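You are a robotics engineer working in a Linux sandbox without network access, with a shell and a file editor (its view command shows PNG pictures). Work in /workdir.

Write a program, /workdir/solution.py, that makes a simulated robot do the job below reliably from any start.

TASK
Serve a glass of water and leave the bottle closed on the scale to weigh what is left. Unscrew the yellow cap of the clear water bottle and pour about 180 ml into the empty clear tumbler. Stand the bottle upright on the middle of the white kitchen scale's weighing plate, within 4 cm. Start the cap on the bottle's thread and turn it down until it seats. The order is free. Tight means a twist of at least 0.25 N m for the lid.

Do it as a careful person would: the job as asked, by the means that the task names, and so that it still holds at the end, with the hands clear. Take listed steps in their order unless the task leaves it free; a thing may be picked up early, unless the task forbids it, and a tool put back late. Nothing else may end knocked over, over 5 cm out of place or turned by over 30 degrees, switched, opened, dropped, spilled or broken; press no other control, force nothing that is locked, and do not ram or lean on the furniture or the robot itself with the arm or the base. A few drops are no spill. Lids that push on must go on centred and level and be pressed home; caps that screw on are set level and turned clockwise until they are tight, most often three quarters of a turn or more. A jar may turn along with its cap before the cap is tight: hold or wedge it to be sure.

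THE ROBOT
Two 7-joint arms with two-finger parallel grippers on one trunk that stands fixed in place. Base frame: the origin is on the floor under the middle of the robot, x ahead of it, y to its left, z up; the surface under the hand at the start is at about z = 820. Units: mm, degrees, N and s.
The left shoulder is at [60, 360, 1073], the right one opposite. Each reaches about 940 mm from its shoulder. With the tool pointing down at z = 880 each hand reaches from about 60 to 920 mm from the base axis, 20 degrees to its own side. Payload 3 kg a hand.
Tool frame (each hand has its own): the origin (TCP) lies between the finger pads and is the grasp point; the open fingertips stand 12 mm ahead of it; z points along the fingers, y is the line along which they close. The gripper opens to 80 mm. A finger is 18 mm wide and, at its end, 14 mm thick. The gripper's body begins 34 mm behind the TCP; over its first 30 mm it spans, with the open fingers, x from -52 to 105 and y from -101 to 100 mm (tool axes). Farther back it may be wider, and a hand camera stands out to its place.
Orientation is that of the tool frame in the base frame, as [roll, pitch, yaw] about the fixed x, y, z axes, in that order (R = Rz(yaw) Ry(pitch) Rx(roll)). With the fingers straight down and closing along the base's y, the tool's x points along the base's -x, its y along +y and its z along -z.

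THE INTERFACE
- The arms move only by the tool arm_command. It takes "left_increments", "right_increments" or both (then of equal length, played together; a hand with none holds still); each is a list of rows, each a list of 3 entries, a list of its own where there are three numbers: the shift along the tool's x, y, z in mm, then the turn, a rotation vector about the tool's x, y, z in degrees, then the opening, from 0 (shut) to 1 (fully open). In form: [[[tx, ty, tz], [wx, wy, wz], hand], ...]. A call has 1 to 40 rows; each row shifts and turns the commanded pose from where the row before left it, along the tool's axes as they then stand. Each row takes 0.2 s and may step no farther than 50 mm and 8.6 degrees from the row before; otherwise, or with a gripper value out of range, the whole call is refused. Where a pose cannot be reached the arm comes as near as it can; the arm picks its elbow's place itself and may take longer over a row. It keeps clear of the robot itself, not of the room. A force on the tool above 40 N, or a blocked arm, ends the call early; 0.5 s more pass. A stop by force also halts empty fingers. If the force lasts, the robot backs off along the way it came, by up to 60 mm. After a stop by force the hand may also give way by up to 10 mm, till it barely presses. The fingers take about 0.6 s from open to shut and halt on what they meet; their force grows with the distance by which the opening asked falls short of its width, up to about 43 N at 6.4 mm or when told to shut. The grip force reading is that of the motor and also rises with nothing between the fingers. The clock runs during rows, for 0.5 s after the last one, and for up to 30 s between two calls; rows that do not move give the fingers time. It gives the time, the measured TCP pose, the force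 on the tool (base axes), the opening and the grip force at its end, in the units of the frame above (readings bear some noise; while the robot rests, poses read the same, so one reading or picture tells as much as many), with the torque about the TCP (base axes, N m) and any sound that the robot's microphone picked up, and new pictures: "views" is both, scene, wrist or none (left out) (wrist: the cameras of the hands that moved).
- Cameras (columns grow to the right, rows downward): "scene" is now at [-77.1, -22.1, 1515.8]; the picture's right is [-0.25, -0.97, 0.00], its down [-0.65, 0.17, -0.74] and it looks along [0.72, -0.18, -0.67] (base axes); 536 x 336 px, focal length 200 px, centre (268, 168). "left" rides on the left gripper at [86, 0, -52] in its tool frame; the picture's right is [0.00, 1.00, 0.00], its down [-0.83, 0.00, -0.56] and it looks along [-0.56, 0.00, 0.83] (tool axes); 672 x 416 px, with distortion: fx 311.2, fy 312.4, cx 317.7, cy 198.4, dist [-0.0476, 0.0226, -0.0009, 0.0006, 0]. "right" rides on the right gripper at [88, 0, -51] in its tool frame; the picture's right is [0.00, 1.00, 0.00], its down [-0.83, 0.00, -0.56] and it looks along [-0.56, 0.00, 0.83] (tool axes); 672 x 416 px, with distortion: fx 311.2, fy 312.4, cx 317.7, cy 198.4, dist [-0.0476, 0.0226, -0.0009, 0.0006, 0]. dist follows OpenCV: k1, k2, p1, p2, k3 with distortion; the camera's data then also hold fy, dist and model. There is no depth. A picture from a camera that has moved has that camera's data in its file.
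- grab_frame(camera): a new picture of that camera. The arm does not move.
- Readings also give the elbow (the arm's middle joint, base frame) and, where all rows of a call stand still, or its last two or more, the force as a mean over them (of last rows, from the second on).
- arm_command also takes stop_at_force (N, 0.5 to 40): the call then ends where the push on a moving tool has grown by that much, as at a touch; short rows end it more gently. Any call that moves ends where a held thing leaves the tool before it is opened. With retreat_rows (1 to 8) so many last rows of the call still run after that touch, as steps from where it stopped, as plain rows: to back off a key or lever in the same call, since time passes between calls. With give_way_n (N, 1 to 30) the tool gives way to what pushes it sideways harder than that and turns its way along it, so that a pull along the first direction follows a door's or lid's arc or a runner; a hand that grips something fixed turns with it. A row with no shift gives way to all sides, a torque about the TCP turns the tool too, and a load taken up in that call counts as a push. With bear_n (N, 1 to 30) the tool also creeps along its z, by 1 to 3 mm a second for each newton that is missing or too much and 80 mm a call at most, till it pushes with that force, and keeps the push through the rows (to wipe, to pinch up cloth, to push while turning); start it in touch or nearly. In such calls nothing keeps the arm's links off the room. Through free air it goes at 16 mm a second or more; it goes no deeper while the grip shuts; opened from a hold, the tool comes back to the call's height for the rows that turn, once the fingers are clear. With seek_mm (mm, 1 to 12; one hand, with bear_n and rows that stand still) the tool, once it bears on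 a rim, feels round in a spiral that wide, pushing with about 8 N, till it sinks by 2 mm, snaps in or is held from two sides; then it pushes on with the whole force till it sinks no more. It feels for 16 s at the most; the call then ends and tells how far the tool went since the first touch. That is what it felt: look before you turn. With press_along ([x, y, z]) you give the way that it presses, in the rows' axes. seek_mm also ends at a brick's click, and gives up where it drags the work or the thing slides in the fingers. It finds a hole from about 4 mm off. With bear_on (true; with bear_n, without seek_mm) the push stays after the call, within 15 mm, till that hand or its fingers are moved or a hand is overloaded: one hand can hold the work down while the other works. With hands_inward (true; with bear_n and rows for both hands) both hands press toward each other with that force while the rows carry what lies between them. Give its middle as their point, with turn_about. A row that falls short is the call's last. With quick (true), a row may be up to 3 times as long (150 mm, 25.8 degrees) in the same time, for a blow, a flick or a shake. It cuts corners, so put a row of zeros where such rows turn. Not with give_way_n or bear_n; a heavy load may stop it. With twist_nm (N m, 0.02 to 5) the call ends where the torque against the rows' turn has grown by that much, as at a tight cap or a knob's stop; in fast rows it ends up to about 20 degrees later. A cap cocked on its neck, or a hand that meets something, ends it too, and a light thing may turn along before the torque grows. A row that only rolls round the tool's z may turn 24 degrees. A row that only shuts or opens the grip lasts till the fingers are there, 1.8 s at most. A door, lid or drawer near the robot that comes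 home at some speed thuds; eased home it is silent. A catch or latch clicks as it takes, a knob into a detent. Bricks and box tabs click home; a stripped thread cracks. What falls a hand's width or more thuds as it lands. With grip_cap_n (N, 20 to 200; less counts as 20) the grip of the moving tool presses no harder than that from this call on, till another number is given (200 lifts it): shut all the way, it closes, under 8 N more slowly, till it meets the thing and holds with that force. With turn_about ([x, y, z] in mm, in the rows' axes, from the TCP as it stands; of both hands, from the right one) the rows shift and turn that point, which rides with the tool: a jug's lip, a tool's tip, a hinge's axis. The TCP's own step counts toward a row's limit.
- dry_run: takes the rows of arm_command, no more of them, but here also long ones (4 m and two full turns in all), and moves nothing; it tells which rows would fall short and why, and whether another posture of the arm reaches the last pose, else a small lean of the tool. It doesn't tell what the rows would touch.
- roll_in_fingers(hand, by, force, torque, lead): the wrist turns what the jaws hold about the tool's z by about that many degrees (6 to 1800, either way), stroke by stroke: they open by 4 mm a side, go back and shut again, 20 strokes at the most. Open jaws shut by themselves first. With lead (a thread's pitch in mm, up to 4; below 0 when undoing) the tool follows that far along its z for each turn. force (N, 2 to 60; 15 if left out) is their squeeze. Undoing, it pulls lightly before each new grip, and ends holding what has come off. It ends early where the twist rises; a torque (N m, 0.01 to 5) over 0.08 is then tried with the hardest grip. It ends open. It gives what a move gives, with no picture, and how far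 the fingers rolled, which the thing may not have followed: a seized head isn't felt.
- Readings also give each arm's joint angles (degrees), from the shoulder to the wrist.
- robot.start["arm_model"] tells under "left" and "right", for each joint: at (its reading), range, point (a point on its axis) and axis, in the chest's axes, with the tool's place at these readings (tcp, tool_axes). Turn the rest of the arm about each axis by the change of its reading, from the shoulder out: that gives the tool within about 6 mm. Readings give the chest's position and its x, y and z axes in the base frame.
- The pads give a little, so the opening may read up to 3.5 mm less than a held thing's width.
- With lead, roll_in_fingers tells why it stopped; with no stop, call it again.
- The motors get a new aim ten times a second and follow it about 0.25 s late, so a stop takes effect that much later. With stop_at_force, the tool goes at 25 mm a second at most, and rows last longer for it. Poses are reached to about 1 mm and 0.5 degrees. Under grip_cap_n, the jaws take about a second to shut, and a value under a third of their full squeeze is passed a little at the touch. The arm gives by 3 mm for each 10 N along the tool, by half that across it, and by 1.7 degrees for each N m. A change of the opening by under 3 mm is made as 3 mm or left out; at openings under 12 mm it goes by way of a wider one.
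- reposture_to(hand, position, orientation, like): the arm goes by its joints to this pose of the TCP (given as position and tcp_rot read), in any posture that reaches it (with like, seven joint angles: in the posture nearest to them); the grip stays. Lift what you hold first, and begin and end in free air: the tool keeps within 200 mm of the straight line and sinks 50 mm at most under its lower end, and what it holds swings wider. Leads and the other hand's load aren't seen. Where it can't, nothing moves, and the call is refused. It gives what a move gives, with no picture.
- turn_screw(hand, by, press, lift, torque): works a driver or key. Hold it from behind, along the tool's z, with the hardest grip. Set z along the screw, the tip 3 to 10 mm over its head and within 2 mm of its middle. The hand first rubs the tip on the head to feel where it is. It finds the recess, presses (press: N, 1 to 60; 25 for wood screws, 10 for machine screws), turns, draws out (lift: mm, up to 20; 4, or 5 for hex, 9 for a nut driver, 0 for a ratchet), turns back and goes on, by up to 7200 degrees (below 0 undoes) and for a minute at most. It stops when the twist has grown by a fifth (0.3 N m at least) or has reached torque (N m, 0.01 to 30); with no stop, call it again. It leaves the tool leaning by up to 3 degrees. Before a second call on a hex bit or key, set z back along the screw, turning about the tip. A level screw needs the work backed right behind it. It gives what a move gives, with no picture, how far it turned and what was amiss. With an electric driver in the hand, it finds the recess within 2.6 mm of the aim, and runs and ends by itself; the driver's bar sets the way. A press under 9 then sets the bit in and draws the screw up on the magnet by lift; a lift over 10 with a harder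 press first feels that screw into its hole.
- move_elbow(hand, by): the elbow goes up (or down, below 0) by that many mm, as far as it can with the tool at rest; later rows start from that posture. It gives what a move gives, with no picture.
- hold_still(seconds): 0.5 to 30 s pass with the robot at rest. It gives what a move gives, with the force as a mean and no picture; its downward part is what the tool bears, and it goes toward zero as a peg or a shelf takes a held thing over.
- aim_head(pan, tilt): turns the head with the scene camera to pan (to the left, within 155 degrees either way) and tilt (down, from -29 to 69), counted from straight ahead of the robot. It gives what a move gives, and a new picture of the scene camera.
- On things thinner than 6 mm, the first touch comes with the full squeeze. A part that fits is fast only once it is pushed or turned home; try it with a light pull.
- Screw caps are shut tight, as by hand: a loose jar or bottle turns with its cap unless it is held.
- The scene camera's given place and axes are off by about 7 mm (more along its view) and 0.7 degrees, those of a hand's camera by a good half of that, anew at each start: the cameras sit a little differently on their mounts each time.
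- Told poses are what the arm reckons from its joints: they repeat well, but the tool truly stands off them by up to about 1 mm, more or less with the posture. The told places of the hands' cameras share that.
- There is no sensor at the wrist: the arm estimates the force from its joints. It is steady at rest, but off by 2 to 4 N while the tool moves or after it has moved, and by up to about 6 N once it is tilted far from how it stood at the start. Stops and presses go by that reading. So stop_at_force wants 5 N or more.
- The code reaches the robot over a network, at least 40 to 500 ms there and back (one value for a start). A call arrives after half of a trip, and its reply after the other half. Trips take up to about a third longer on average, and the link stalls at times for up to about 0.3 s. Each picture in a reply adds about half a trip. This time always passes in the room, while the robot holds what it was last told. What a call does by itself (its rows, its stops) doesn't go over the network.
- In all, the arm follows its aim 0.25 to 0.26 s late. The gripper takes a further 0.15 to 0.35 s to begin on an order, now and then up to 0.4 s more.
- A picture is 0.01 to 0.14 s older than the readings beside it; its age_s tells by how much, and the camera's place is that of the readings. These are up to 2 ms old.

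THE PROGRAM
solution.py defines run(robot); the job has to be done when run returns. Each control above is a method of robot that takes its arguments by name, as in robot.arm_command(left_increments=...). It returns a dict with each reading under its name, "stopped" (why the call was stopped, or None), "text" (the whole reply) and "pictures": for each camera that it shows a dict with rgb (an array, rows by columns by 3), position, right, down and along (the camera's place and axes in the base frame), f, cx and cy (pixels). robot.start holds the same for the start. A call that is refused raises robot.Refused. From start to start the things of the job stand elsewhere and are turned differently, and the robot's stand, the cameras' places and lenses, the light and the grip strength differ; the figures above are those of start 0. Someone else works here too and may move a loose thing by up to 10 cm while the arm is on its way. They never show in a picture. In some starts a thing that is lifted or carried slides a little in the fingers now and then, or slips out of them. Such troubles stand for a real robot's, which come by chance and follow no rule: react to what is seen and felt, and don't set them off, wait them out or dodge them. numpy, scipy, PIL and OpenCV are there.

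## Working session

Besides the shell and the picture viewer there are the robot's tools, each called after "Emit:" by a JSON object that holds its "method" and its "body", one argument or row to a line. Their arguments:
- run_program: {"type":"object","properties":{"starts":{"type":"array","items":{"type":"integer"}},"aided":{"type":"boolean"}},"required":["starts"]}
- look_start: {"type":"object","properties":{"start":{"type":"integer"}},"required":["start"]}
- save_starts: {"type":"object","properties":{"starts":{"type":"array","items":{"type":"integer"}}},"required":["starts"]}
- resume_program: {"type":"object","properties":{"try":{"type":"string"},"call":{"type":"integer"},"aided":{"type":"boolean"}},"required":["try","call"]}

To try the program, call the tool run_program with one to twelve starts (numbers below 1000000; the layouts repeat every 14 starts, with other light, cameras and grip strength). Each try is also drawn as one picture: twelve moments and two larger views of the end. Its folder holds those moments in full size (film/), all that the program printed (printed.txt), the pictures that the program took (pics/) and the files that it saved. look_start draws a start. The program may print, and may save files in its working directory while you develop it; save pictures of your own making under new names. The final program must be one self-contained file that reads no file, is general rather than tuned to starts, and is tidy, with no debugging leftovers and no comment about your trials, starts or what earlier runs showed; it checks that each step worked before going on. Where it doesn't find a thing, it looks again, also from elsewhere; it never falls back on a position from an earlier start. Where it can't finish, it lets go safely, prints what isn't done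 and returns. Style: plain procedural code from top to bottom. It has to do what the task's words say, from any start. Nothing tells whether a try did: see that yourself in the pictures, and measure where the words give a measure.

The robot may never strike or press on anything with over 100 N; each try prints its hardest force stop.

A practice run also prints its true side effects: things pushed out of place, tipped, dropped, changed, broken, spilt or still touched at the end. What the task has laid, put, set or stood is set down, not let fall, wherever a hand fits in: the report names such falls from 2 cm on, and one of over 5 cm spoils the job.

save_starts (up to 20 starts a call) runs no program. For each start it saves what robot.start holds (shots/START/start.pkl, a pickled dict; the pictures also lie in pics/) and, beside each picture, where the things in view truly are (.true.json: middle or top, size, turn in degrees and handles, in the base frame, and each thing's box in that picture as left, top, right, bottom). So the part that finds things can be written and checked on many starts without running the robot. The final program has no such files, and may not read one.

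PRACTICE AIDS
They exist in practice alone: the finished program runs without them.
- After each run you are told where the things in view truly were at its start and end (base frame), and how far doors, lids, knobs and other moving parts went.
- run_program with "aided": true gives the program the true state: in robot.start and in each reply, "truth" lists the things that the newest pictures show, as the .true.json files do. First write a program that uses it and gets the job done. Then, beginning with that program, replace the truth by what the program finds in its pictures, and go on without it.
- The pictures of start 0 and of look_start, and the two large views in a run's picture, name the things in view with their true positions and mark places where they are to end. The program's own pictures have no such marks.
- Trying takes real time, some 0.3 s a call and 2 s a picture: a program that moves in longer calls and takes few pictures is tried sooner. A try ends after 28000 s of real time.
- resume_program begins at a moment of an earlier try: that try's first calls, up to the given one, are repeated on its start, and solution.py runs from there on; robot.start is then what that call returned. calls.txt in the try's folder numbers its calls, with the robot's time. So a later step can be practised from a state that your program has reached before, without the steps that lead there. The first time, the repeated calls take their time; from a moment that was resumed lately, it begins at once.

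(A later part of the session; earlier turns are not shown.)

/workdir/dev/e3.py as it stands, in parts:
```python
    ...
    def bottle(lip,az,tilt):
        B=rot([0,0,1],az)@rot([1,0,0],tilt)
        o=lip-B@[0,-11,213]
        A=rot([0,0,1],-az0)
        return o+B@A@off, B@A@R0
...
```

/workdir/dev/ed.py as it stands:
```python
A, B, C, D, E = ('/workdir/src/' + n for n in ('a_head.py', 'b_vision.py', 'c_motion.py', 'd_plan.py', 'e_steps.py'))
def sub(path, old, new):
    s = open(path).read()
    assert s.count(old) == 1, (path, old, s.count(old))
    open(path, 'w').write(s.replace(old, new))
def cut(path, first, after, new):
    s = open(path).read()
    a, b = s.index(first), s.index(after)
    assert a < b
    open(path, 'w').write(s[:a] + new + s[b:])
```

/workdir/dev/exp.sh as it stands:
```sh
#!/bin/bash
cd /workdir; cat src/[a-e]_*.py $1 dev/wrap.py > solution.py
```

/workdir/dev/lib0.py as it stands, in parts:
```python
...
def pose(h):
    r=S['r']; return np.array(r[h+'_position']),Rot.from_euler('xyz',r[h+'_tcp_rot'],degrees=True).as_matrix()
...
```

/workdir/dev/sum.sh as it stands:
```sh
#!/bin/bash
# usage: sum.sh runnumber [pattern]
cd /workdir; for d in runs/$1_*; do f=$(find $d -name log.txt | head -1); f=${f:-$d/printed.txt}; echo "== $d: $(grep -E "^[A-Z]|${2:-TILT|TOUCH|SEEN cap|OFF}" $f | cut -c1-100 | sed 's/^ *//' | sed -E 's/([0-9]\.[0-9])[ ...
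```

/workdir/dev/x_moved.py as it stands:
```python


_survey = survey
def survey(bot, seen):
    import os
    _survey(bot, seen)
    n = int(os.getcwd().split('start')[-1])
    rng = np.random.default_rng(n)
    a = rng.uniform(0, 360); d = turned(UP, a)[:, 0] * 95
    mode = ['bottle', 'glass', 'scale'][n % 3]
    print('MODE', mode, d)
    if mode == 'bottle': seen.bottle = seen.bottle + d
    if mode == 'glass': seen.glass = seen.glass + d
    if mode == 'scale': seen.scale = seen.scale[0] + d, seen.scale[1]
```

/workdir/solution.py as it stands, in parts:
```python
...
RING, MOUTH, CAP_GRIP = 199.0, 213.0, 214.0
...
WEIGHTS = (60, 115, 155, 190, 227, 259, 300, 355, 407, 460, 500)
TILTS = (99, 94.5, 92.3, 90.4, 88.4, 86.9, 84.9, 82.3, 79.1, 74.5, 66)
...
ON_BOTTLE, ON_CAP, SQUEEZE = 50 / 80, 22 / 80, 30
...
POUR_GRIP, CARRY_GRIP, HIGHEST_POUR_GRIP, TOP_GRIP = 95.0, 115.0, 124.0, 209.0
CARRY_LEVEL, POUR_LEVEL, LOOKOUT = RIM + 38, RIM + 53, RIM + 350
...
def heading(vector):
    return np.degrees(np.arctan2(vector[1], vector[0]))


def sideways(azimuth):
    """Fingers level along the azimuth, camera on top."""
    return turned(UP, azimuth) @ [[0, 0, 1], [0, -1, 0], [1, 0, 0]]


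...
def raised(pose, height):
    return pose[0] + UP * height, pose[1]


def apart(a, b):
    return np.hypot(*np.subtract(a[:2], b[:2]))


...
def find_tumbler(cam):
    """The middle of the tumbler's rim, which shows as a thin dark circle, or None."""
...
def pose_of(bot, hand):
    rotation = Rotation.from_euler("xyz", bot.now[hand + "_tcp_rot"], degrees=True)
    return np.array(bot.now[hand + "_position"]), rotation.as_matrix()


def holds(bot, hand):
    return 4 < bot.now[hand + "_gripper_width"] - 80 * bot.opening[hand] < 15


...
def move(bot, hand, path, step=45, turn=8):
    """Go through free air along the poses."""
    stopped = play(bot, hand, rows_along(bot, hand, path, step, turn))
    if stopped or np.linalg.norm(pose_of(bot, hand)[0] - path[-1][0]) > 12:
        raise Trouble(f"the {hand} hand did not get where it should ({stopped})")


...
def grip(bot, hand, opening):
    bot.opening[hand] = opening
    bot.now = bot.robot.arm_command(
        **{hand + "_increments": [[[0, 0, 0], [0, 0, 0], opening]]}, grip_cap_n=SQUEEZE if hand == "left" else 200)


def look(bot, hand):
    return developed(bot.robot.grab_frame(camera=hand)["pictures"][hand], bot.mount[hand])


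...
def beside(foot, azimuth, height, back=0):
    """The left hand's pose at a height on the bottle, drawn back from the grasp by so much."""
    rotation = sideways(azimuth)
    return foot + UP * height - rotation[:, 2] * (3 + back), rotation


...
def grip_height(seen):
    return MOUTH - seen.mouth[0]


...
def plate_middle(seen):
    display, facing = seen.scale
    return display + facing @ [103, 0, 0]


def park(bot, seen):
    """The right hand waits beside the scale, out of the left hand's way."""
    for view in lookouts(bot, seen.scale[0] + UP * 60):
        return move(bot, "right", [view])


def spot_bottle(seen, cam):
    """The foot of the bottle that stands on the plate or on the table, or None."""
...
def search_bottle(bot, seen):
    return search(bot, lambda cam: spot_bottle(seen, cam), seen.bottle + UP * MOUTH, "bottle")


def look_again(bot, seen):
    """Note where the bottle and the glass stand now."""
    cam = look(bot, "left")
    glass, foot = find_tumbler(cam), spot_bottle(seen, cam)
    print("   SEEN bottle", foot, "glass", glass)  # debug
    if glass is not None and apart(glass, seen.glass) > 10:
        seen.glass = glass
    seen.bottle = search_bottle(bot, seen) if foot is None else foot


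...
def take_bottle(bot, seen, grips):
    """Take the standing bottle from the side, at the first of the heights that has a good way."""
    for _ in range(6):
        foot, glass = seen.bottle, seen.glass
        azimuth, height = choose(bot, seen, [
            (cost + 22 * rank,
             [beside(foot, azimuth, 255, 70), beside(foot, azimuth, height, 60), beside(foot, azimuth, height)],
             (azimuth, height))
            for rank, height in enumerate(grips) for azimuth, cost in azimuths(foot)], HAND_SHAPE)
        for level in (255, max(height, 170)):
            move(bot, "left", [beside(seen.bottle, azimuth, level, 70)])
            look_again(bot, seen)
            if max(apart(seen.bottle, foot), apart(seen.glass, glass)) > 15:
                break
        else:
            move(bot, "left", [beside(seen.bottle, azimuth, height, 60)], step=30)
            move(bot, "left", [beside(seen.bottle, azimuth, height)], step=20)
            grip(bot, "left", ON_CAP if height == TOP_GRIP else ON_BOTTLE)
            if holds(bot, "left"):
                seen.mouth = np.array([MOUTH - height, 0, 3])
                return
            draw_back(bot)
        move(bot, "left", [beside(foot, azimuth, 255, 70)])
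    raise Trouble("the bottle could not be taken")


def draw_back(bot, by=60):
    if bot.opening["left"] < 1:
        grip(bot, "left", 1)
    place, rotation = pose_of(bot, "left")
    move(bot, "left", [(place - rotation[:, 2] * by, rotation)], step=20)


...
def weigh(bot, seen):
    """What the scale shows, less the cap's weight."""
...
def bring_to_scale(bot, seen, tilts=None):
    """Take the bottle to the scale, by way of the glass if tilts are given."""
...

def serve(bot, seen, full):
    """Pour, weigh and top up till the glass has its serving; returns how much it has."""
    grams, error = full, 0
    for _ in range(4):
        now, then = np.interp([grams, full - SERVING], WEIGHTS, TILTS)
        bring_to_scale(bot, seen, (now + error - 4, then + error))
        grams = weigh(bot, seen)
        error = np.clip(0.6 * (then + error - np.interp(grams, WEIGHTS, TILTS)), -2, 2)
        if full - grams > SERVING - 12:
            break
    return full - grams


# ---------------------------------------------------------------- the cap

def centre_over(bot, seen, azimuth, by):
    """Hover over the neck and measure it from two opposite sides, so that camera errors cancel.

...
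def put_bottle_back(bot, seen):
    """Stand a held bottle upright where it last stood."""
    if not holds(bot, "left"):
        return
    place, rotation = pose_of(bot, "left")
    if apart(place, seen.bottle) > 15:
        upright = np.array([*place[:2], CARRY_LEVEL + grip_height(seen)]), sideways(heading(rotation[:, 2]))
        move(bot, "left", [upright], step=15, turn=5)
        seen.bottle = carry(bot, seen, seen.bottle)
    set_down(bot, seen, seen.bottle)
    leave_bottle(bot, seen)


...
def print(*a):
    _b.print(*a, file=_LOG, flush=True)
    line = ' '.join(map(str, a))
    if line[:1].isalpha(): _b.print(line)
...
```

```bash
cd /workdir/dev && cat > /tmp/e4.py <<'EOF'
from ed import *
cut(E, "def look_again(", "def survey(", '''def note_glass(seen, cam):
    """Note the glass's new place if it has been moved; tells whether the picture shows it."""
    glass = find_tumbler(cam)
    print("   SEEN glass too", glass)  # debug
    if glass is not None and apart(glass, seen.glass) > 15:
        seen.glass = glass
    return glass is not None


def look_again(bot, seen):
    """Note where the bottle and the glass stand now; the left hand steps back if it hides the bottle."""
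    hover, cam = pose_of(bot, "left"), look(bot, "left")
    if not note_glass(seen, cam):
        note_glass(seen, look(bot, "right"))
    foot = spot_bottle(seen, cam)
    print("   SEEN bottle", foot)  # debug
    if foot is None:
        move(bot, "left", [beside(seen.bottle, heading(hover[1][:, 2]), 255, 190)])
        foot = spot_bottle(seen, look(bot, "left"))
        foot = search_bottle(bot, seen) if foot is None else foot
        if apart(foot, seen.bottle) <= 15:
            move(bot, "left", [hover])
    seen.bottle = foot


''')
sub(E, """            if max(apart(seen.bottle, foot), apart(seen.glass, glass)) > 15:
                break
        else:
            move(bot, "left", [beside(seen.bottle, azimuth, height, 60)], step=30)
            move(bot, "left", [beside(seen.bottle, azimuth, height)], step=20)
            grip(bot, "left", ON_CAP if height == TOP_GRIP else ON_BOTTLE)
            if holds(bot, "left"):
                seen.mouth = np.array([MOUTH - height, 0, 3])
                return
            draw_back(bot)
        move(bot, "left", [beside(foot, azimuth, 255, 70)])
""", """            if max(apart(seen.bottle, foot), apart(seen.glass, glass)) > 15:
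                break
        else:
            move(bot, "left", [beside(seen.bottle, azimuth, height, 60)], step=30)
            move(bot, "left", [beside(seen.bottle, azimuth, height)], step=20)
            grip(bot, "left", ON_CAP if height == TOP_GRIP else ON_BOTTLE)
            if holds(bot, "left"):
                seen.mouth = np.array([MOUTH - height, 0, 3])
                return
            draw_back(bot)
        move(bot, "left", [at_height(pose_of(bot, "left"), foot[2] + 255)])
""")
sub(A, """def apart(a, b):""", """def at_height(pose, z):
    return raised(pose, z - pose[0][2])


def apart(a, b):""")
sub(E, """    park(bot, seen)
    for _ in range(4):
        middle = plate_middle(seen)
""", """    park(bot, seen)
    note_glass(seen, look(bot, "right"))
    for _ in range(4):
        middle = plate_middle(seen)
""")
sub(E, """        upright = np.array([*place[:2], CARRY_LEVEL + grip_height(seen)]), sideways(heading(rotation[:, 2]))
        move(bot, "left", [upright], step=15, turn=5)
""", """        upright = place, sideways(heading(rotation[:, 2]))
        move(bot, "left", [at_height(upright, CARRY_LEVEL + grip_height(seen))], step=15, turn=5)
""")
EOF
PYTHONPATH=. python /tmp/e4.py; cd ..; dev/exp.sh dev/x_moved.py; python -c "import ast;ast.parse(open('solution.py').read())"
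```

```text
(no output)
```

Emit:
{"method": "run_program", "body": {
  "starts": [147,148,150,151,153,154,156,157],
  "aided": true
}}

```text
start 147: the program ran to its end; ended at 202 s after 160 calls; force stops 0; side effects: none; picture: runs/027_start147/film.png
truly, at the start (base frame, mm): water bottle middle [808.0, 229.0, 926.0], turned -37.0 degrees; tumbler middle [942.0, 31.0, 866.0], turned -143.0 degrees; kitchen scale pan top [747.0, -180.0, 838.0], turned -90.0 degrees; kitchen scale tare button middle [643.0, -235.0, 839.0], slid to -0.0 (shut 0.0, open 2.0); lid middle [808.0, 229.0, 1030.0], turned -37.0 degrees; kitchen scale middle [729.0, -180.0, 829.0], turned -90.0 degrees
truly, at the end (base frame, mm): water bottle middle [745.0, -165.0, 944.0], turned -57.0 degrees; tumbler middle [942.0, 31.0, 866.0], turned -143.0 degrees; kitchen scale pan top [747.0, -180.0, 838.0], turned -90.0 degrees; lid middle [745.0, -165.0, 1048.0], turned -30.0 degrees; kitchen scale tare button middle [643.0, -235.0, 839.0], slid to -0.0 (shut 0.0, open 2.0); kitchen scale middle [729.0, -180.0, 829.0], turned -90.0 degrees; top chest drawer middle [718.0, 100.0, 696.0], slid to 0.0 (shut 0.0, open 343.0)
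truly, parts that move: kitchen scale tare button slides from 0 (shut) to 2 (open) mm: -0 at the start, -0 to -0 on the way, -0 at the end; spray bottle trigger turns from 0 (shut) to 20 (open) degrees: -0 at the start, -0 to -0 on the way, -0 at the end; top chest drawer slides from 0 (shut) to 343 (open) mm: 0 at the start, 0 to 0 on the way, 0 at the end; second chest drawer slides from 0 (shut) to 343 (open) mm: 0 at the start, 0 to 0 on the way, 0 at the end
MODE bottle [94.8 -6.3  0. ]
The glass holds 183 ml.
The closed bottle weighs 244 g.
Done.

start 148: the program ran to its end; ended at 208 s after 184 calls; force stops 0; side effects: none; picture: runs/027_start148/film.png
truly, at the start (base frame, mm): water bottle middle [789.0, 122.0, 926.0], turned 20.0 degrees; tumbler middle [648.0, -13.0, 866.0], turned -97.0 degrees; kitchen scale pan top [747.0, -180.0, 838.0], turned -90.0 degrees; spray bottle trigger middle [868.0, 471.0, 1045.0], turned to -0.0 degrees (shut 0.0, open 20.0); lid middle [789.0, 122.0, 1030.0], turned 20.0 degrees; kitchen scale tare button middle [643.0, -235.0, 839.0], slid to -0.0 (shut 0.0, open 2.0); sponge middle [679.0, 320.0, 836.0]; kitchen scale middle [729.0, -180.0, 829.0], turned -90.0 degrees; spray bottle middle [849.0, 440.0, 955.0], turned -120.0 degrees
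truly, at the end (base frame, mm): water bottle middle [749.0, -186.0, 944.0], turned -23.0 degrees; tumbler middle [648.0, -13.0, 866.0], turned -97.0 degrees; kitchen scale pan top [747.0, -180.0, 838.0], turned -90.0 degrees; kitchen scale tare button middle [643.0, -235.0, 839.0], slid to -0.0 (shut 0.0, open 2.0); lid middle [749.0, -186.0, 1048.0], turned 17.0 degrees; kitchen scale middle [729.0, -180.0, 829.0], turned -90.0 degrees; top chest drawer middle [718.0, 100.0, 696.0], slid to 0.0 (shut 0.0, open 343.0)
truly, parts that move: spray bottle trigger turns from 0 (shut) to 20 (open) degrees: -0 at the start, -0 to -0 on the way, -0 at the end; kitchen scale tare button slides from 0 (shut) to 2 (open) mm: -0 at the start, -0 to -0 on the way, -0 at the end; top chest drawer slides from 0 (shut) to 343 (open) mm: 0 at the start, 0 to 0 on the way, 0 at the end; second chest drawer slides from 0 (shut) to 343 (open) mm: 0 at the start, 0 to 0 on the way, 0 at the end
MODE glass [-61.7 -72.2   0. ]
The glass holds 180 ml.
The closed bottle weighs 247 g.
Done.

start 150: the program ran to its end; ended at 193 s after 156 calls; force stops 0; side effects: none; picture: runs/027_start150/film.png
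truly, at the start (base frame, mm): water bottle middle [761.0, 98.0, 926.0], turned -132.0 degrees; tumbler middle [826.0, -34.0, 866.0], turned -178.0 degrees; kitchen scale pan top [747.0, -180.0, 838.0], turned -90.0 degrees; lid middle [761.0, 98.0, 1030.0], turned -132.0 degrees; kitchen scale tare button middle [643.0, -235.0, 839.0], slid to -0.0 (shut 0.0, open 2.0); kitchen scale middle [729.0, -180.0, 829.0], turned -90.0 degrees
truly, at the end (base frame, mm): water bottle middle [747.0, -177.0, 944.0], turned -148.0 degrees; tumbler middle [826.0, -34.0, 866.0], turned -178.0 degrees; kitchen scale pan top [747.0, -180.0, 838.0], turned -90.0 degrees; lid middle [747.0, -177.0, 1048.0], turned -115.0 degrees; kitchen scale tare button middle [643.0, -235.0, 839.0], slid to -0.0 (shut 0.0, open 2.0); kitchen scale middle [729.0, -180.0, 829.0], turned -90.0 degrees; top chest drawer middle [718.0, 100.0, 696.0], slid to 0.0 (shut 0.0, open 343.0)
truly, parts that move: kitchen scale tare button slides from 0 (shut) to 2 (open) mm: -0 at the start, -0 to -0 on the way, -0 at the end; spray bottle trigger turns from 0 (shut) to 20 (open) degrees: -0 at the start, -0 to -0 on the way, -0 at the end; top chest drawer slides from 0 (shut) to 343 (open) mm: 0 at the start, 0 to 0 on the way, 0 at the end; second chest drawer slides from 0 (shut) to 343 (open) mm: 0 at the start, 0 to 0 on the way, 0 at the end
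MODE bottle [95.   2.9  0. ]
The glass holds 184 ml.
The closed bottle weighs 243 g.
Done.

start 151: the program ran to its end; ended at 193 s after 150 calls; force stops 0; side effects: none; picture: runs/027_start151/film.png
truly, at the start (base frame, mm): water bottle middle [678.0, 178.0, 926.0], turned 90.0 degrees; tumbler middle [865.0, 21.0, 866.0], turned -113.0 degrees; kitchen scale pan top [747.0, -130.0, 838.0], turned -90.0 degrees; lid middle [678.0, 178.0, 1030.0], turned 90.0 degrees; sponge middle [679.0, 370.0, 836.0]; kitchen scale tare button middle [643.0, -185.0, 839.0], slid to -0.0 (shut 0.0, open 2.0); spray bottle middle [849.0, 490.0, 955.0], turned -120.0 degrees
truly, at the end (base frame, mm): water bottle middle [748.0, -134.0, 944.0], turned 66.0 degrees; tumbler middle [865.0, 21.0, 866.0], turned -113.0 degrees; kitchen scale pan top [747.0, -130.0, 838.0], turned -90.0 degrees; kitchen scale tare button middle [643.0, -185.0, 839.0], slid to -0.0 (shut 0.0, open 2.0); lid middle [748.0, -134.0, 1048.0], turned 96.0 degrees; kitchen scale middle [729.0, -130.0, 829.0], turned -90.0 degrees; top chest drawer middle [718.0, 150.0, 696.0], slid to 0.0 (shut 0.0, open 343.0)
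truly, parts that move: kitchen scale tare button slides from 0 (shut) to 2 (open) mm: -0 at the start, -0 to -0 on the way, -0 at the end; top chest drawer slides from 0 (shut) to 343 (open) mm: 0 at the start, 0 to 0 on the way, 0 at the end; spray bottle trigger turns from 0 (shut) to 20 (open) degrees: -0 at the start, -0 to -0 on the way, -0 at the end; second chest drawer slides from 0 (shut) to 343 (open) mm: 0 at the start, 0 to 0 on the way, 0 at the end
MODE glass [-94.9   4.9   0. ]
The glass holds 185 ml.
The closed bottle weighs 242 g.
Done.

start 153: the program ran to its end; ended at 204 s after 158 calls; force stops 0; side effects: none; picture: runs/027_start153/film.png
truly, at the start (base frame, mm): water bottle middle [770.0, 82.0, 926.0], turned -169.0 degrees; tumbler middle [823.0, 190.0, 866.0], turned 113.0 degrees; kitchen scale pan top [747.0, -230.0, 838.0], turned -90.0 degrees; lid middle [770.0, 82.0, 1030.0], turned -169.0 degrees; sponge middle [679.0, 270.0, 836.0]; kitchen scale tare button middle [643.0, -285.0, 839.0], slid to -0.0 (shut 0.0, open 2.0); kitchen scale middle [729.0, -230.0, 829.0], turned -90.0 degrees; spray bottle trigger middle [867.0, 421.0, 1045.0], turned to -0.0 degrees (shut 0.0, open 20.0)
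truly, at the end (base frame, mm): water bottle middle [750.0, -224.0, 944.0], turned 179.0 degrees; tumbler middle [823.0, 190.0, 866.0], turned 113.0 degrees; kitchen scale pan top [747.0, -230.0, 838.0], turned -90.0 degrees; lid middle [750.0, -224.0, 1048.0], turned -139.0 degrees; kitchen scale tare button middle [643.0, -285.0, 839.0], slid to -0.0 (shut 0.0, open 2.0); kitchen scale middle [729.0, -230.0, 829.0], turned -90.0 degrees; top chest drawer middle [718.0, 50.0, 696.0], slid to 0.0 (shut 0.0, open 343.0)
truly, parts that move: kitchen scale tare button slides from 0 (shut) to 2 (open) mm: -0 at the start, -0 to -0 on the way, -0 at the end; spray bottle trigger turns from 0 (shut) to 20 (open) degrees: -0 at the start, -0 to -0 on the way, -0 at the end; top chest drawer slides from 0 (shut) to 343 (open) mm: 0 at the start, 0 to 0 on the way, 0 at the end; second chest drawer slides from 0 (shut) to 343 (open) mm: 0 at the start, 0 to 0 on the way, 0 at the end
MODE bottle [ 87.2 -37.6   0. ]
The glass holds 174 ml.
The closed bottle weighs 253 g.
Done.

start 154: the program ran to its end; ended at 168 s after 154 calls; force stops 0; side effects: none; picture: runs/027_start154/film.png
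truly, at the start (base frame, mm): water bottle middle [799.0, 206.0, 926.0], turned -73.0 degrees; tumbler middle [826.0, 82.0, 866.0], turned 58.0 degrees; kitchen scale pan top [747.0, -180.0, 838.0], turned -90.0 degrees; lid middle [799.0, 206.0, 1030.0], turned -73.0 degrees; kitchen scale tare button middle [643.0, -235.0, 839.0], slid to -0.0 (shut 0.0, open 2.0)
truly, at the end (base frame, mm): water bottle middle [751.0, -179.0, 944.0], turned -91.0 degrees; tumbler middle [826.0, 82.0, 866.0], turned 58.0 degrees; kitchen scale pan top [747.0, -180.0, 838.0], turned -90.0 degrees; lid middle [751.0, -179.0, 1048.0], turned -56.0 degrees; kitchen scale tare button middle [643.0, -235.0, 839.0], slid to -0.0 (shut 0.0, open 2.0); kitchen scale middle [729.0, -180.0, 829.0], turned -90.0 degrees; top chest drawer middle [718.0, 100.0, 696.0], slid to 0.0 (shut 0.0, open 343.0)
truly, parts that move: kitchen scale tare button slides from 0 (shut) to 2 (open) mm: -0 at the start, -0 to -0 on the way, -0 at the end; spray bottle trigger turns from 0 (shut) to 20 (open) degrees: -0 at the start, -0 to -0 on the way, -0 at the end; top chest drawer slides from 0 (shut) to 343 (open) mm: 0 at the start, 0 to 0 on the way, 0 at the end; second chest drawer slides from 0 (shut) to 343 (open) mm: 0 at the start, 0 to 0 on the way, 0 at the end
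MODE glass [-82.1 -47.8   0. ]
The glass holds 174 ml.
The closed bottle weighs 253 g.
Done.

start 156: the program ran to its end; ended at 240 s after 211 calls; force stops 0; side effects: none; picture: runs/027_start156/film.png
truly, at the start (base frame, mm): water bottle middle [756.0, 176.0, 926.0], turned 115.0 degrees; tumbler middle [798.0, 52.0, 866.0], turned 144.0 degrees; kitchen scale pan top [747.0, -180.0, 838.0], turned -90.0 degrees; lid middle [756.0, 176.0, 1030.0], turned 115.0 degrees; kitchen scale tare button middle [643.0, -235.0, 839.0], slid to -0.0 (shut 0.0, open 2.0); kitchen scale middle [729.0, -180.0, 829.0], turned -90.0 degrees
truly, at the end (base frame, mm): water bottle middle [750.0, -176.0, 944.0], turned 93.0 degrees; tumbler middle [798.0, 52.0, 866.0], turned 144.0 degrees; kitchen scale pan top [747.0, -180.0, 838.0], turned -90.0 degrees; lid middle [750.0, -176.0, 1048.0], turned 125.0 degrees; kitchen scale tare button middle [643.0, -235.0, 839.0], slid to -0.0 (shut 0.0, open 2.0); kitchen scale middle [729.0, -180.0, 829.0], turned -90.0 degrees; top chest drawer middle [718.0, 100.0, 696.0], slid to 0.0 (shut 0.0, open 343.0)
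truly, parts that move: kitchen scale tare button slides from 0 (shut) to 2 (open) mm: -0 at the start, -0 to -0 on the way, -0 at the end; spray bottle trigger turns from 0 (shut) to 20 (open) degrees: -0 at the start, -0 to -0 on the way, -0 at the end; top chest drawer slides from 0 (shut) to 343 (open) mm: 0 at the start, 0 to 0 on the way, 0 at the end; second chest drawer slides from 0 (shut) to 343 (open) mm: 0 at the start, 0 to 0 on the way, 0 at the end
MODE bottle [61.1 72.7  0. ]
The glass holds 193 ml.
The closed bottle weighs 234 g.
Done.

start 157: the program ran to its end; ended at 165 s after 150 calls; force stops 0; side effects: none; picture: runs/027_start157/film.png
truly, at the start (base frame, mm): water bottle middle [749.0, 194.0, 926.0], turned 120.0 degrees; tumbler middle [804.0, -12.0, 866.0], turned -111.0 degrees; kitchen scale pan top [747.0, -180.0, 838.0], turned -90.0 degrees; lid middle [749.0, 194.0, 1030.0], turned 120.0 degrees; sponge middle [679.0, 320.0, 836.0]; spray bottle middle [849.0, 440.0, 955.0], turned -120.0 degrees
truly, at the end (base frame, mm): water bottle middle [749.0, -185.0, 944.0], turned 93.0 degrees; tumbler middle [804.0, -12.0, 866.0], turned -111.0 degrees; kitchen scale pan top [747.0, -180.0, 838.0], turned -90.0 degrees; kitchen scale tare button middle [643.0, -235.0, 839.0], slid to -0.0 (shut 0.0, open 2.0); lid middle [749.0, -185.0, 1048.0], turned 130.0 degrees; kitchen scale middle [729.0, -180.0, 829.0], turned -90.0 degrees; top chest drawer middle [718.0, 100.0, 696.0], slid to 0.0 (shut 0.0, open 343.0)
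truly, parts that move: kitchen scale tare button slides from 0 (shut) to 2 (open) mm: -0 at the start, -0 to -0 on the way, -0 at the end; spray bottle trigger turns from 0 (shut) to 20 (open) degrees: -0 at the start, -0 to -0 on the way, -0 at the end; top chest drawer slides from 0 (shut) to 343 (open) mm: 0 at the start, 0 to 0 on the way, 0 at the end; second chest drawer slides from 0 (shut) to 343 (open) mm: 0 at the start, 0 to 0 on the way, 0 at the end
MODE glass [-7.8 94.7  0. ]
The glass holds 184 ml.
The closed bottle weighs 243 g.
Done.
```

```bash
cd /workdir; for r in 026 027; do dev/sum.sh $r "TILT|WEIGHT|TOUCH|SEEN bottle's|CHOSE [0-9-]" | sed -E 's/MODE[^;]*;//; s/The closed.*//; s/SEEN bottle.s neck/n/g; s/== runs.//' | cut -c1-330; done
```

```text
026_start137: n [98. 0. 5.9];WEIGHT 427;n [116.2 0. 6.9];CHOSE 13.4 30.3;n [117.5 0. 6.5];TILT 88.0 asked 87.7;WEIGHT 236;The glass holds 185 ml.;TOUCH 3.8;WEIGHT 242;
026_start138: WEIGHT 427;n [115.8 0. -0.5];CHOSE 24.6 25.2;n [114.7 0. 0.6];TILT 88.2 asked 87.7;WEIGHT 232;The glass holds 189 ml.;TOUCH 5.1;WEIGHT 238;
026_start139: n [99. 0. 6.8];WEIGHT 427;n [117.4 0. 6.9];CHOSE 29.9 31.2;n [118.1 0. 7.4];TILT 87.8 asked 87.7;WEIGHT 236;The glass holds 185 ml.;TOUCH 4.7;WEIGHT 242;
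026_start140: The bottle slipped out of the fingers; looking for it.;n [90.1 -0. 4.8];WEIGHT 427;n [102.7 0. 3.5];CHOSE 17.0 18.3;n [102.3 0. 4.4];TILT 87.9 asked 87.7;WEIGHT 240;The glass holds 181 ml.;TOUCH 5.5;WEIGHT 246;
026_start141: n [92.9 0. 5.1];WEIGHT 427;n [114.8 0. 2.6];CHOSE 12.2 26.4;n [115.2 0. 3. ];TILT 87.5 asked 87.7;WEIGHT 244;The glass holds 177 ml.;TOUCH 4.8;WEIGHT 250;
026_start142: n [86. -0. 6.6];WEIGHT 427;n [117.2 0. 6.2];CHOSE 14.5 30.5;n [116.8 0. 7. ];TILT 87.9 asked 87.7;WEIGHT 240;The glass holds 181 ml.;TOUCH 10.7;TOUCH seek 4.4;WEIGHT 246;
026_start143: n [98.4 0. 4.8];WEIGHT 427;n [118.3 -0. 8.8];CHOSE 10.0 32.5;n [115.7 -0. 8.8];TILT 87.8 asked 87.7;WEIGHT 237;The glass holds 184 ml.;TOUCH 4.8;WEIGHT 243;
026_start144: n [94.6 -0. -0.7];WEIGHT 427;n [114.6 0. 0.6];CHOSE 11.8 25.0;n [107.7 -0. 2. ];CHOSE 11.7 20.7;n [110. -0. 1.8];TILT 87.7 asked 87.7;WEIGHT 238;The glass holds 183 ml.;TOUCH 5.1;WEIGHT 244;
026_start145: n [98.8 0. 1.2];WEIGHT 427;n [118.3 0. 1.8];CHOSE 20.6 28.6;n [119.9 0. 0.8];TILT 87.9 asked 87.7;WEIGHT 236;The glass holds 185 ml.;TOUCH 5.8;WEIGHT 242;
026_start146: n [97.2 0. 5.4];WEIGHT 427;n [117.4 -0. 7.2];CHOSE 19.0 31.4;n [117.1 0. 7.2];TILT 87.6 asked 87.7;WEIGHT 240;The glass holds 181 ml.;TOUCH 3.9;WEIGHT 246;
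026_start147: Stopped: the bottle is not to be seen.;Not done: pouring the water; closing the bottle; leaving it on the middle of the scale.;
026_start148: n [93.9 -0. 4. ];WEIGHT 427;Stopped: the left hand has no clear way.;Not done: pouring the water; closing the bottle; leaving it on the middle of the scale.;
027_start147: n [96.5 0. -0.2];WEIGHT 427;n [113.6 -0. 1.6];CHOSE 15.6 24.8;n [114.9 -0. 0. ];TILT 87.8 asked 87.7;WEIGHT 238;The glass holds 183 ml.;TOUCH 9.3;TOUCH seek 3.1;WEIGHT 244;
027_start148: n [98.7 0. 5.8];WEIGHT 427;n [116.3 -0. 3.7];CHOSE 5.3 28.2;n [116.1 -0. 2.5];TILT 87.8 asked 87.7;WEIGHT 241;The glass holds 180 ml.;TOUCH 4.8;WEIGHT 247;
027_start150: n [94. -0. 2.9];WEIGHT 427;n [113.8 0. 3. ];CHOSE 8.8 25.9;n [114. 0. 3.8];TILT 87.8 asked 87.7;WEIGHT 237;The glass holds 184 ml.;TOUCH 3.8;WEIGHT 243;
027_start151: n [96.1 0. -1. ];WEIGHT 427;n [114. -0. -1.9];CHOSE 13.2 22.9;n [115. 0. -1.5];TILT 87.7 asked 87.7;WEIGHT 236;The glass holds 185 ml.;TOUCH 3.6;WEIGHT 242;
027_start153: n [96.5 0. 9. ];WEIGHT 427;n [115.2 -0. 7.1];CHOSE 30.1 29.6;n [114.6 0. 8.7];TILT 87.9 asked 87.7;WEIGHT 247;The glass holds 174 ml.;TOUCH 4.6;WEIGHT 253;
027_start154: n [98.2 0. 10.2];WEIGHT 427;n [115.3 -0. 9.2];CHOSE 16.9 31.1;n [115.7 0. 9.2];TILT 87.7 asked 87.7;WEIGHT 247;The glass holds 174 ml.;TOUCH 4.5;WEIGHT 253;
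027_start156: n [97.4 0. 4.8];WEIGHT 427;n [116.6 -0. 5.5];CHOSE 14.4 29.6;n [117.9 0. 5.1];TILT 87.4 asked 87.7;WEIGHT 253;n [115.5 0. 4.2];CHOSE 14.1 33.3;n [115.6 -0. 4. ];TILT 88.0 asked 88.0;WEIGHT 228;The glass holds 193 ml.;TOUCH 11.2;TOUCH seek 5.1;WEIGHT 234;
027_start157: n [97.2 0. 10.6];WEIGHT 427;n [118.4 0. 8.2];CHOSE 9.7 32.2;n [116.8 -0. 9.2];TILT 87.7 asked 87.7;WEIGHT 237;The glass holds 184 ml.;TOUCH 5.3;WEIGHT 243;
```

```bash
cd /workdir/dev && cat > /tmp/e5.py <<'EOF'
from ed import *
cut(E, "def serve(", "# ---------------------------------------------------------------- the cap", '''def serve(bot, seen, full):
    """Pour, weigh and top up till the glass has its serving; returns how much it has.

    A further pour runs more freely than the first, so only part of the missing tilt is added.
    """
    grams, extra = full, 0
    for _ in range(4):
        first, last = np.interp([grams, full - SERVING], WEIGHTS, TILTS) + [extra - 4, extra]
        bring_to_scale(bot, seen, (first, last))
        grams = weigh(bot, seen)
        if full - grams > SERVING - 14:
            break
        extra = np.clip(last - np.interp(grams, WEIGHTS, TILTS) - 0.6, -2, 2)
    return full - grams


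''')
EOF
PYTHONPATH=. python /tmp/e5.py; cd ..; cat > dev/x_serv.py <<'EOF'


import os
SERVING = [80, 105, 130, 155, 205, 230, 255, 280][int(os.getcwd().split('start')[-1]) % 8]
def screw_on(bot, seen): raise SystemExit
_serve = serve
def serve(bot, seen, full):
    print('MODE', SERVING, _serve(bot, seen, full))
    raise Stop
class Stop(Exception): pass
_r = run
def run(robot):
    try: _r(robot)
    except Stop: pass
EOF
dev/exp.sh dev/x_serv.py; python -c "import ast;ast.parse(open('solution.py').read())"
```

```text
(no output)
```

Emit:
{"method": "run_program", "body": {
  "starts": [104,105,106,107,108,109,110,111],
  "aided": true
}}

```text
start 104: the program ran to its end; ended at 163 s after 110 calls; force stops 0; side effects: water/cap is still touched; picture: runs/028_start104/film.png
truly, at the start (base frame, mm): water bottle middle [654.0, 185.0, 926.0], turned -79.0 degrees; tumbler middle [786.0, 119.0, 866.0], turned 108.0 degrees; kitchen scale pan top [747.0, -180.0, 838.0], turned -90.0 degrees; lid middle [654.0, 185.0, 1030.0], turned -79.0 degrees; spray bottle trigger middle [868.0, 471.0, 1045.0], turned to -0.0 degrees (shut 0.0, open 20.0); kitchen scale tare button middle [643.0, -235.0, 839.0], slid to -0.0 (shut 0.0, open 2.0); sponge middle [679.0, 320.0, 836.0]; kitchen scale middle [729.0, -180.0, 829.0], turned -90.0 degrees; spray bottle middle [849.0, 440.0, 955.0], turned -120.0 degrees
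truly, at the end (base frame, mm): water bottle middle [748.0, -178.0, 944.0], turned -106.0 degrees; tumbler middle [786.0, 119.0, 866.0], turned 108.0 degrees; kitchen scale pan top [747.0, -180.0, 838.0], turned -90.0 degrees; lid middle [684.0, -343.0, 1234.0], turned 69.0 degrees; kitchen scale tare button middle [643.0, -235.0, 839.0], slid to -0.0 (shut 0.0, open 2.0); kitchen scale middle [729.0, -180.0, 829.0], turned -90.0 degrees; top chest drawer middle [718.0, 100.0, 696.0], slid to 0.0 (shut 0.0, open 343.0)
truly, parts that move: spray bottle trigger turns from 0 (shut) to 20 (open) degrees: -0 at the start, -0 to -0 on the way, -0 at the end; kitchen scale tare button slides from 0 (shut) to 2 (open) mm: -0 at the start, -0 to -0 on the way, -0 at the end; top chest drawer slides from 0 (shut) to 343 (open) mm: 0 at the start, 0 to 0 on the way, 0 at the end; second chest drawer slides from 0 (shut) to 343 (open) mm: 0 at the start, 0 to 0 on the way, 0 at the end
MODE 80 87

start 105: the program ran to its end; ended at 134 s after 117 calls; force stops 0; side effects: water/cap is still touched; picture: runs/028_start105/film.png
truly, at the start (base frame, mm): water bottle middle [808.0, 229.0, 926.0], turned -37.0 degrees; tumbler middle [942.0, 31.0, 866.0], turned -143.0 degrees; kitchen scale pan top [747.0, -180.0, 838.0], turned -90.0 degrees; lid middle [808.0, 229.0, 1030.0], turned -37.0 degrees; sponge middle [679.0, 320.0, 836.0]; spray bottle middle [849.0, 440.0, 955.0], turned -120.0 degrees; kitchen scale tare button middle [643.0, -235.0, 839.0], slid to -0.0 (shut 0.0, open 2.0); kitchen scale middle [729.0, -180.0, 829.0], turned -90.0 degrees
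truly, at the end (base frame, mm): water bottle middle [747.0, -168.0, 944.0], turned -58.0 degrees; tumbler middle [942.0, 31.0, 866.0], turned -143.0 degrees; kitchen scale pan top [747.0, -180.0, 838.0], turned -90.0 degrees; lid middle [689.0, -335.0, 1236.0], turned 100.0 degrees; kitchen scale tare button middle [643.0, -235.0, 839.0], slid to -0.0 (shut 0.0, open 2.0); kitchen scale middle [729.0, -180.0, 829.0], turned -90.0 degrees; top chest drawer middle [718.0, 100.0, 696.0], slid to 0.0 (shut 0.0, open 343.0)
truly, parts that move: kitchen scale tare button slides from 0 (shut) to 2 (open) mm: -0 at the start, -0 to -0 on the way, -0 at the end; spray bottle trigger turns from 0 (shut) to 20 (open) degrees: -0 at the start, -0 to -0 on the way, -0 at the end; top chest drawer slides from 0 (shut) to 343 (open) mm: 0 at the start, 0 to 0 on the way, 0 at the end; second chest drawer slides from 0 (shut) to 343 (open) mm: 0 at the start, 0 to 0 on the way, 0 at the end
MODE 105 112

start 106: the program ran to its end; ended at 120 s after 106 calls; force stops 0; side effects: water/cap is still touched; picture: runs/028_start106/film.png
truly, at the start (base frame, mm): water bottle middle [789.0, 122.0, 926.0], turned 20.0 degrees; tumbler middle [648.0, -13.0, 866.0], turned -97.0 degrees; kitchen scale pan top [747.0, -180.0, 838.0], turned -90.0 degrees; lid middle [789.0, 122.0, 1030.0], turned 20.0 degrees; kitchen scale tare button middle [643.0, -235.0, 839.0], slid to -0.0 (shut 0.0, open 2.0); kitchen scale middle [729.0, -180.0, 829.0], turned -90.0 degrees; sponge middle [679.0, 320.0, 836.0]; spray bottle trigger middle [868.0, 471.0, 1045.0], turned to -0.0 degrees (shut 0.0, open 20.0)
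truly, at the end (base frame, mm): water bottle middle [748.0, -179.0, 944.0], turned 15.0 degrees; tumbler middle [648.0, -13.0, 866.0], turned -97.0 degrees; kitchen scale pan top [747.0, -180.0, 838.0], turned -90.0 degrees; lid middle [684.0, -348.0, 1236.0], turned -179.0 degrees; kitchen scale tare button middle [643.0, -235.0, 839.0], slid to -0.0 (shut 0.0, open 2.0); kitchen scale middle [729.0, -180.0, 829.0], turned -90.0 degrees
truly, parts that move: kitchen scale tare button slides from 0 (shut) to 2 (open) mm: -0 at the start, -0 to -0 on the way, -0 at the end; spray bottle trigger turns from 0 (shut) to 20 (open) degrees: -0 at the start, -0 to -0 on the way, -0 at the end; top chest drawer slides from 0 (shut) to 343 (open) mm: 0 at the start, 0 to 0 on the way, 0 at the end; second chest drawer slides from 0 (shut) to 343 (open) mm: 0 at the start, 0 to 0 on the way, 0 at the end
MODE 130 129

start 107: the program ran to its end; ended at 129 s after 109 calls; force stops 0; side effects: water/cap is still touched; picture: runs/028_start107/film.png
truly, at the start (base frame, mm): water bottle middle [826.0, 205.0, 926.0], turned -38.0 degrees; tumbler middle [781.0, 84.0, 866.0], turned 174.0 degrees; kitchen scale pan top [747.0, -180.0, 838.0], turned -90.0 degrees; lid middle [826.0, 205.0, 1030.0], turned -38.0 degrees; spray bottle trigger middle [868.0, 471.0, 1045.0], turned to -0.0 degrees (shut 0.0, open 20.0); sponge middle [679.0, 320.0, 836.0]; spray bottle middle [849.0, 440.0, 955.0], turned -120.0 degrees; kitchen scale tare button middle [643.0, -235.0, 839.0], slid to -0.0 (shut 0.0, open 2.0); kitchen scale middle [729.0, -180.0, 829.0], turned -90.0 degrees
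truly, at the end (base frame, mm): water bottle middle [744.0, -182.0, 944.0], turned -64.0 degrees; tumbler middle [781.0, 84.0, 866.0], turned 174.0 degrees; kitchen scale pan top [747.0, -180.0, 838.0], turned -90.0 degrees; lid middle [685.0, -349.0, 1237.0], turned 107.0 degrees; kitchen scale tare button middle [643.0, -235.0, 839.0], slid to -0.0 (shut 0.0, open 2.0); kitchen scale middle [729.0, -180.0, 829.0], turned -90.0 degrees; top chest drawer middle [718.0, 100.0, 696.0], slid to 0.0 (shut 0.0, open 343.0)
truly, parts that move: spray bottle trigger turns from 0 (shut) to 20 (open) degrees: -0 at the start, -0 to -0 on the way, -0 at the end; kitchen scale tare button slides from 0 (shut) to 2 (open) mm: -0 at the start, -0 to -0 on the way, -0 at the end; top chest drawer slides from 0 (shut) to 343 (open) mm: 0 at the start, 0 to 0 on the way, 0 at the end; second chest drawer slides from 0 (shut) to 343 (open) mm: 0 at the start, 0 to 0 on the way, 0 at the end
MODE 155 153

start 108: the program ran to its end; ended at 129 s after 117 calls; force stops 0; side effects: water/cap is still touched; picture: runs/028_start108/film.png
truly, at the start (base frame, mm): water bottle middle [761.0, 98.0, 926.0], turned -132.0 degrees; tumbler middle [826.0, -34.0, 866.0], turned -178.0 degrees; kitchen scale pan top [747.0, -180.0, 838.0], turned -90.0 degrees; lid middle [761.0, 98.0, 1030.0], turned -132.0 degrees; kitchen scale tare button middle [643.0, -235.0, 839.0], slid to -0.0 (shut 0.0, open 2.0); sponge middle [679.0, 320.0, 836.0]; kitchen scale middle [729.0, -180.0, 829.0], turned -90.0 degrees
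truly, at the end (base frame, mm): water bottle middle [745.0, -180.0, 944.0], turned -150.0 degrees; tumbler middle [826.0, -34.0, 866.0], turned -178.0 degrees; kitchen scale pan top [747.0, -180.0, 838.0], turned -90.0 degrees; lid middle [684.0, -348.0, 1238.0], turned 7.0 degrees; kitchen scale tare button middle [643.0, -235.0, 839.0], slid to -0.0 (shut 0.0, open 2.0); kitchen scale middle [729.0, -180.0, 829.0], turned -90.0 degrees; top chest drawer middle [718.0, 100.0, 696.0], slid to 0.0 (shut 0.0, open 343.0)
truly, parts that move: kitchen scale tare button slides from 0 (shut) to 2 (open) mm: -0 at the start, -0 to -0 on the way, -0 at the end; spray bottle trigger turns from 0 (shut) to 20 (open) degrees: -0 at the start, -0 to -0 on the way, -0 at the end; top chest drawer slides from 0 (shut) to 343 (open) mm: 0 at the start, 0 to 0 on the way, 0 at the end; second chest drawer slides from 0 (shut) to 343 (open) mm: 0 at the start, 0 to 0 on the way, 0 at the end
MODE 205 206

start 109: the program ran to its end; ended at 141 s after 108 calls; force stops 0; side effects: water/cap is still touched; picture: runs/028_start109/film.png
truly, at the start (base frame, mm): water bottle middle [678.0, 178.0, 926.0], turned 90.0 degrees; tumbler middle [865.0, 21.0, 866.0], turned -113.0 degrees; kitchen scale pan top [747.0, -130.0, 838.0], turned -90.0 degrees; lid middle [678.0, 178.0, 1030.0], turned 90.0 degrees; sponge middle [679.0, 370.0, 836.0]; spray bottle trigger middle [868.0, 521.0, 1045.0], turned to -0.0 degrees (shut 0.0, open 20.0); kitchen scale tare button middle [643.0, -185.0, 839.0], slid to -0.0 (shut 0.0, open 2.0)
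truly, at the end (base frame, mm): water bottle middle [748.0, -127.0, 944.0], turned 68.0 degrees; tumbler middle [865.0, 21.0, 866.0], turned -113.0 degrees; kitchen scale pan top [747.0, -130.0, 838.0], turned -90.0 degrees; lid middle [694.0, -299.0, 1237.0], turned -129.0 degrees; kitchen scale tare button middle [643.0, -185.0, 839.0], slid to -0.0 (shut 0.0, open 2.0); kitchen scale middle [729.0, -130.0, 829.0], turned -90.0 degrees; top chest drawer middle [718.0, 150.0, 696.0], slid to 0.0 (shut 0.0, open 343.0)
truly, parts that move: spray bottle trigger turns from 0 (shut) to 20 (open) degrees: -0 at the start, -0 to -0 on the way, -0 at the end; kitchen scale tare button slides from 0 (shut) to 2 (open) mm: -0 at the start, -0 to -0 on the way, -0 at the end; top chest drawer slides from 0 (shut) to 343 (open) mm: 0 at the start, 0 to 0 on the way, 0 at the end; second chest drawer slides from 0 (shut) to 343 (open) mm: 0 at the start, 0 to 0 on the way, 0 at the end
MODE 230 234

start 110: the program ran to its end; ended at 134 s after 107 calls; force stops 0; side effects: water/cap is still touched; picture: runs/028_start110/film.png
truly, at the start (base frame, mm): water bottle middle [767.0, 211.0, 926.0], turned 175.0 degrees; tumbler middle [607.0, 199.0, 866.0], turned 29.0 degrees; kitchen scale pan top [747.0, -180.0, 838.0], turned -90.0 degrees; lid middle [767.0, 211.0, 1030.0], turned 175.0 degrees; spray bottle trigger middle [868.0, 471.0, 1045.0], turned to -0.0 degrees (shut 0.0, open 20.0); sponge middle [679.0, 320.0, 836.0]; kitchen scale tare button middle [643.0, -235.0, 839.0], slid to -0.0 (shut 0.0, open 2.0); spray bottle middle [849.0, 440.0, 955.0], turned -120.0 degrees; kitchen scale middle [729.0, -180.0, 829.0], turned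 -90.0 degrees
truly, at the end (base frame, mm): water bottle middle [749.0, -178.0, 944.0], turned 146.0 degrees; tumbler middle [607.0, 199.0, 866.0], turned 29.0 degrees; kitchen scale pan top [747.0, -180.0, 838.0], turned -90.0 degrees; lid middle [684.0, -344.0, 1237.0], turned -46.0 degrees; kitchen scale tare button middle [643.0, -235.0, 839.0], slid to -0.0 (shut 0.0, open 2.0); kitchen scale middle [729.0, -180.0, 829.0], turned -90.0 degrees; top chest drawer middle [718.0, 100.0, 696.0], slid to 0.0 (shut 0.0, open 343.0)
truly, parts that move: spray bottle trigger turns from 0 (shut) to 20 (open) degrees: -0 at the start, -0 to -0 on the way, -0 at the end; kitchen scale tare button slides from 0 (shut) to 2 (open) mm: -0 at the start, -0 to -0 on the way, -0 at the end; top chest drawer slides from 0 (shut) to 343 (open) mm: 0 at the start, 0 to 0 on the way, 0 at the end
MODE 255 260

start 111: the program ran to its end; ended at 148 s after 126 calls; force stops 0; side effects: water/cap is still touched; picture: runs/028_start111/film.png
truly, at the start (base frame, mm): water bottle middle [770.0, 82.0, 926.0], turned -169.0 degrees; tumbler middle [823.0, 190.0, 866.0], turned 113.0 degrees; kitchen scale pan top [747.0, -230.0, 838.0], turned -90.0 degrees; kitchen scale tare button middle [643.0, -285.0, 839.0], slid to -0.0 (shut 0.0, open 2.0); kitchen scale middle [729.0, -230.0, 829.0], turned -90.0 degrees; lid middle [770.0, 82.0, 1030.0], turned -169.0 degrees
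truly, at the end (base frame, mm): water bottle middle [751.0, -233.0, 944.0], turned -178.0 degrees; tumbler middle [823.0, 190.0, 866.0], turned 113.0 degrees; kitchen scale pan top [747.0, -230.0, 838.0], turned -90.0 degrees; lid middle [668.0, -394.0, 1237.0], turned -13.0 degrees; kitchen scale tare button middle [643.0, -285.0, 839.0], slid to -0.0 (shut 0.0, open 2.0); kitchen scale middle [729.0, -230.0, 829.0], turned -90.0 degrees; top chest drawer middle [718.0, 50.0, 696.0], slid to 0.0 (shut 0.0, open 343.0)
truly, parts that move: kitchen scale tare button slides from 0 (shut) to 2 (open) mm: -0 at the start, -0 to -0 on the way, -0 at the end; spray bottle trigger turns from 0 (shut) to 20 (open) degrees: -0 at the start, -0 to -0 on the way, -0 at the end; top chest drawer slides from 0 (shut) to 343 (open) mm: 0 at the start, 0 to 0 on the way, 0 at the end; second chest drawer slides from 0 (shut) to 343 (open) mm: 0 at the start, 0 to 0 on the way, 0 at the end
MODE 280 291
```

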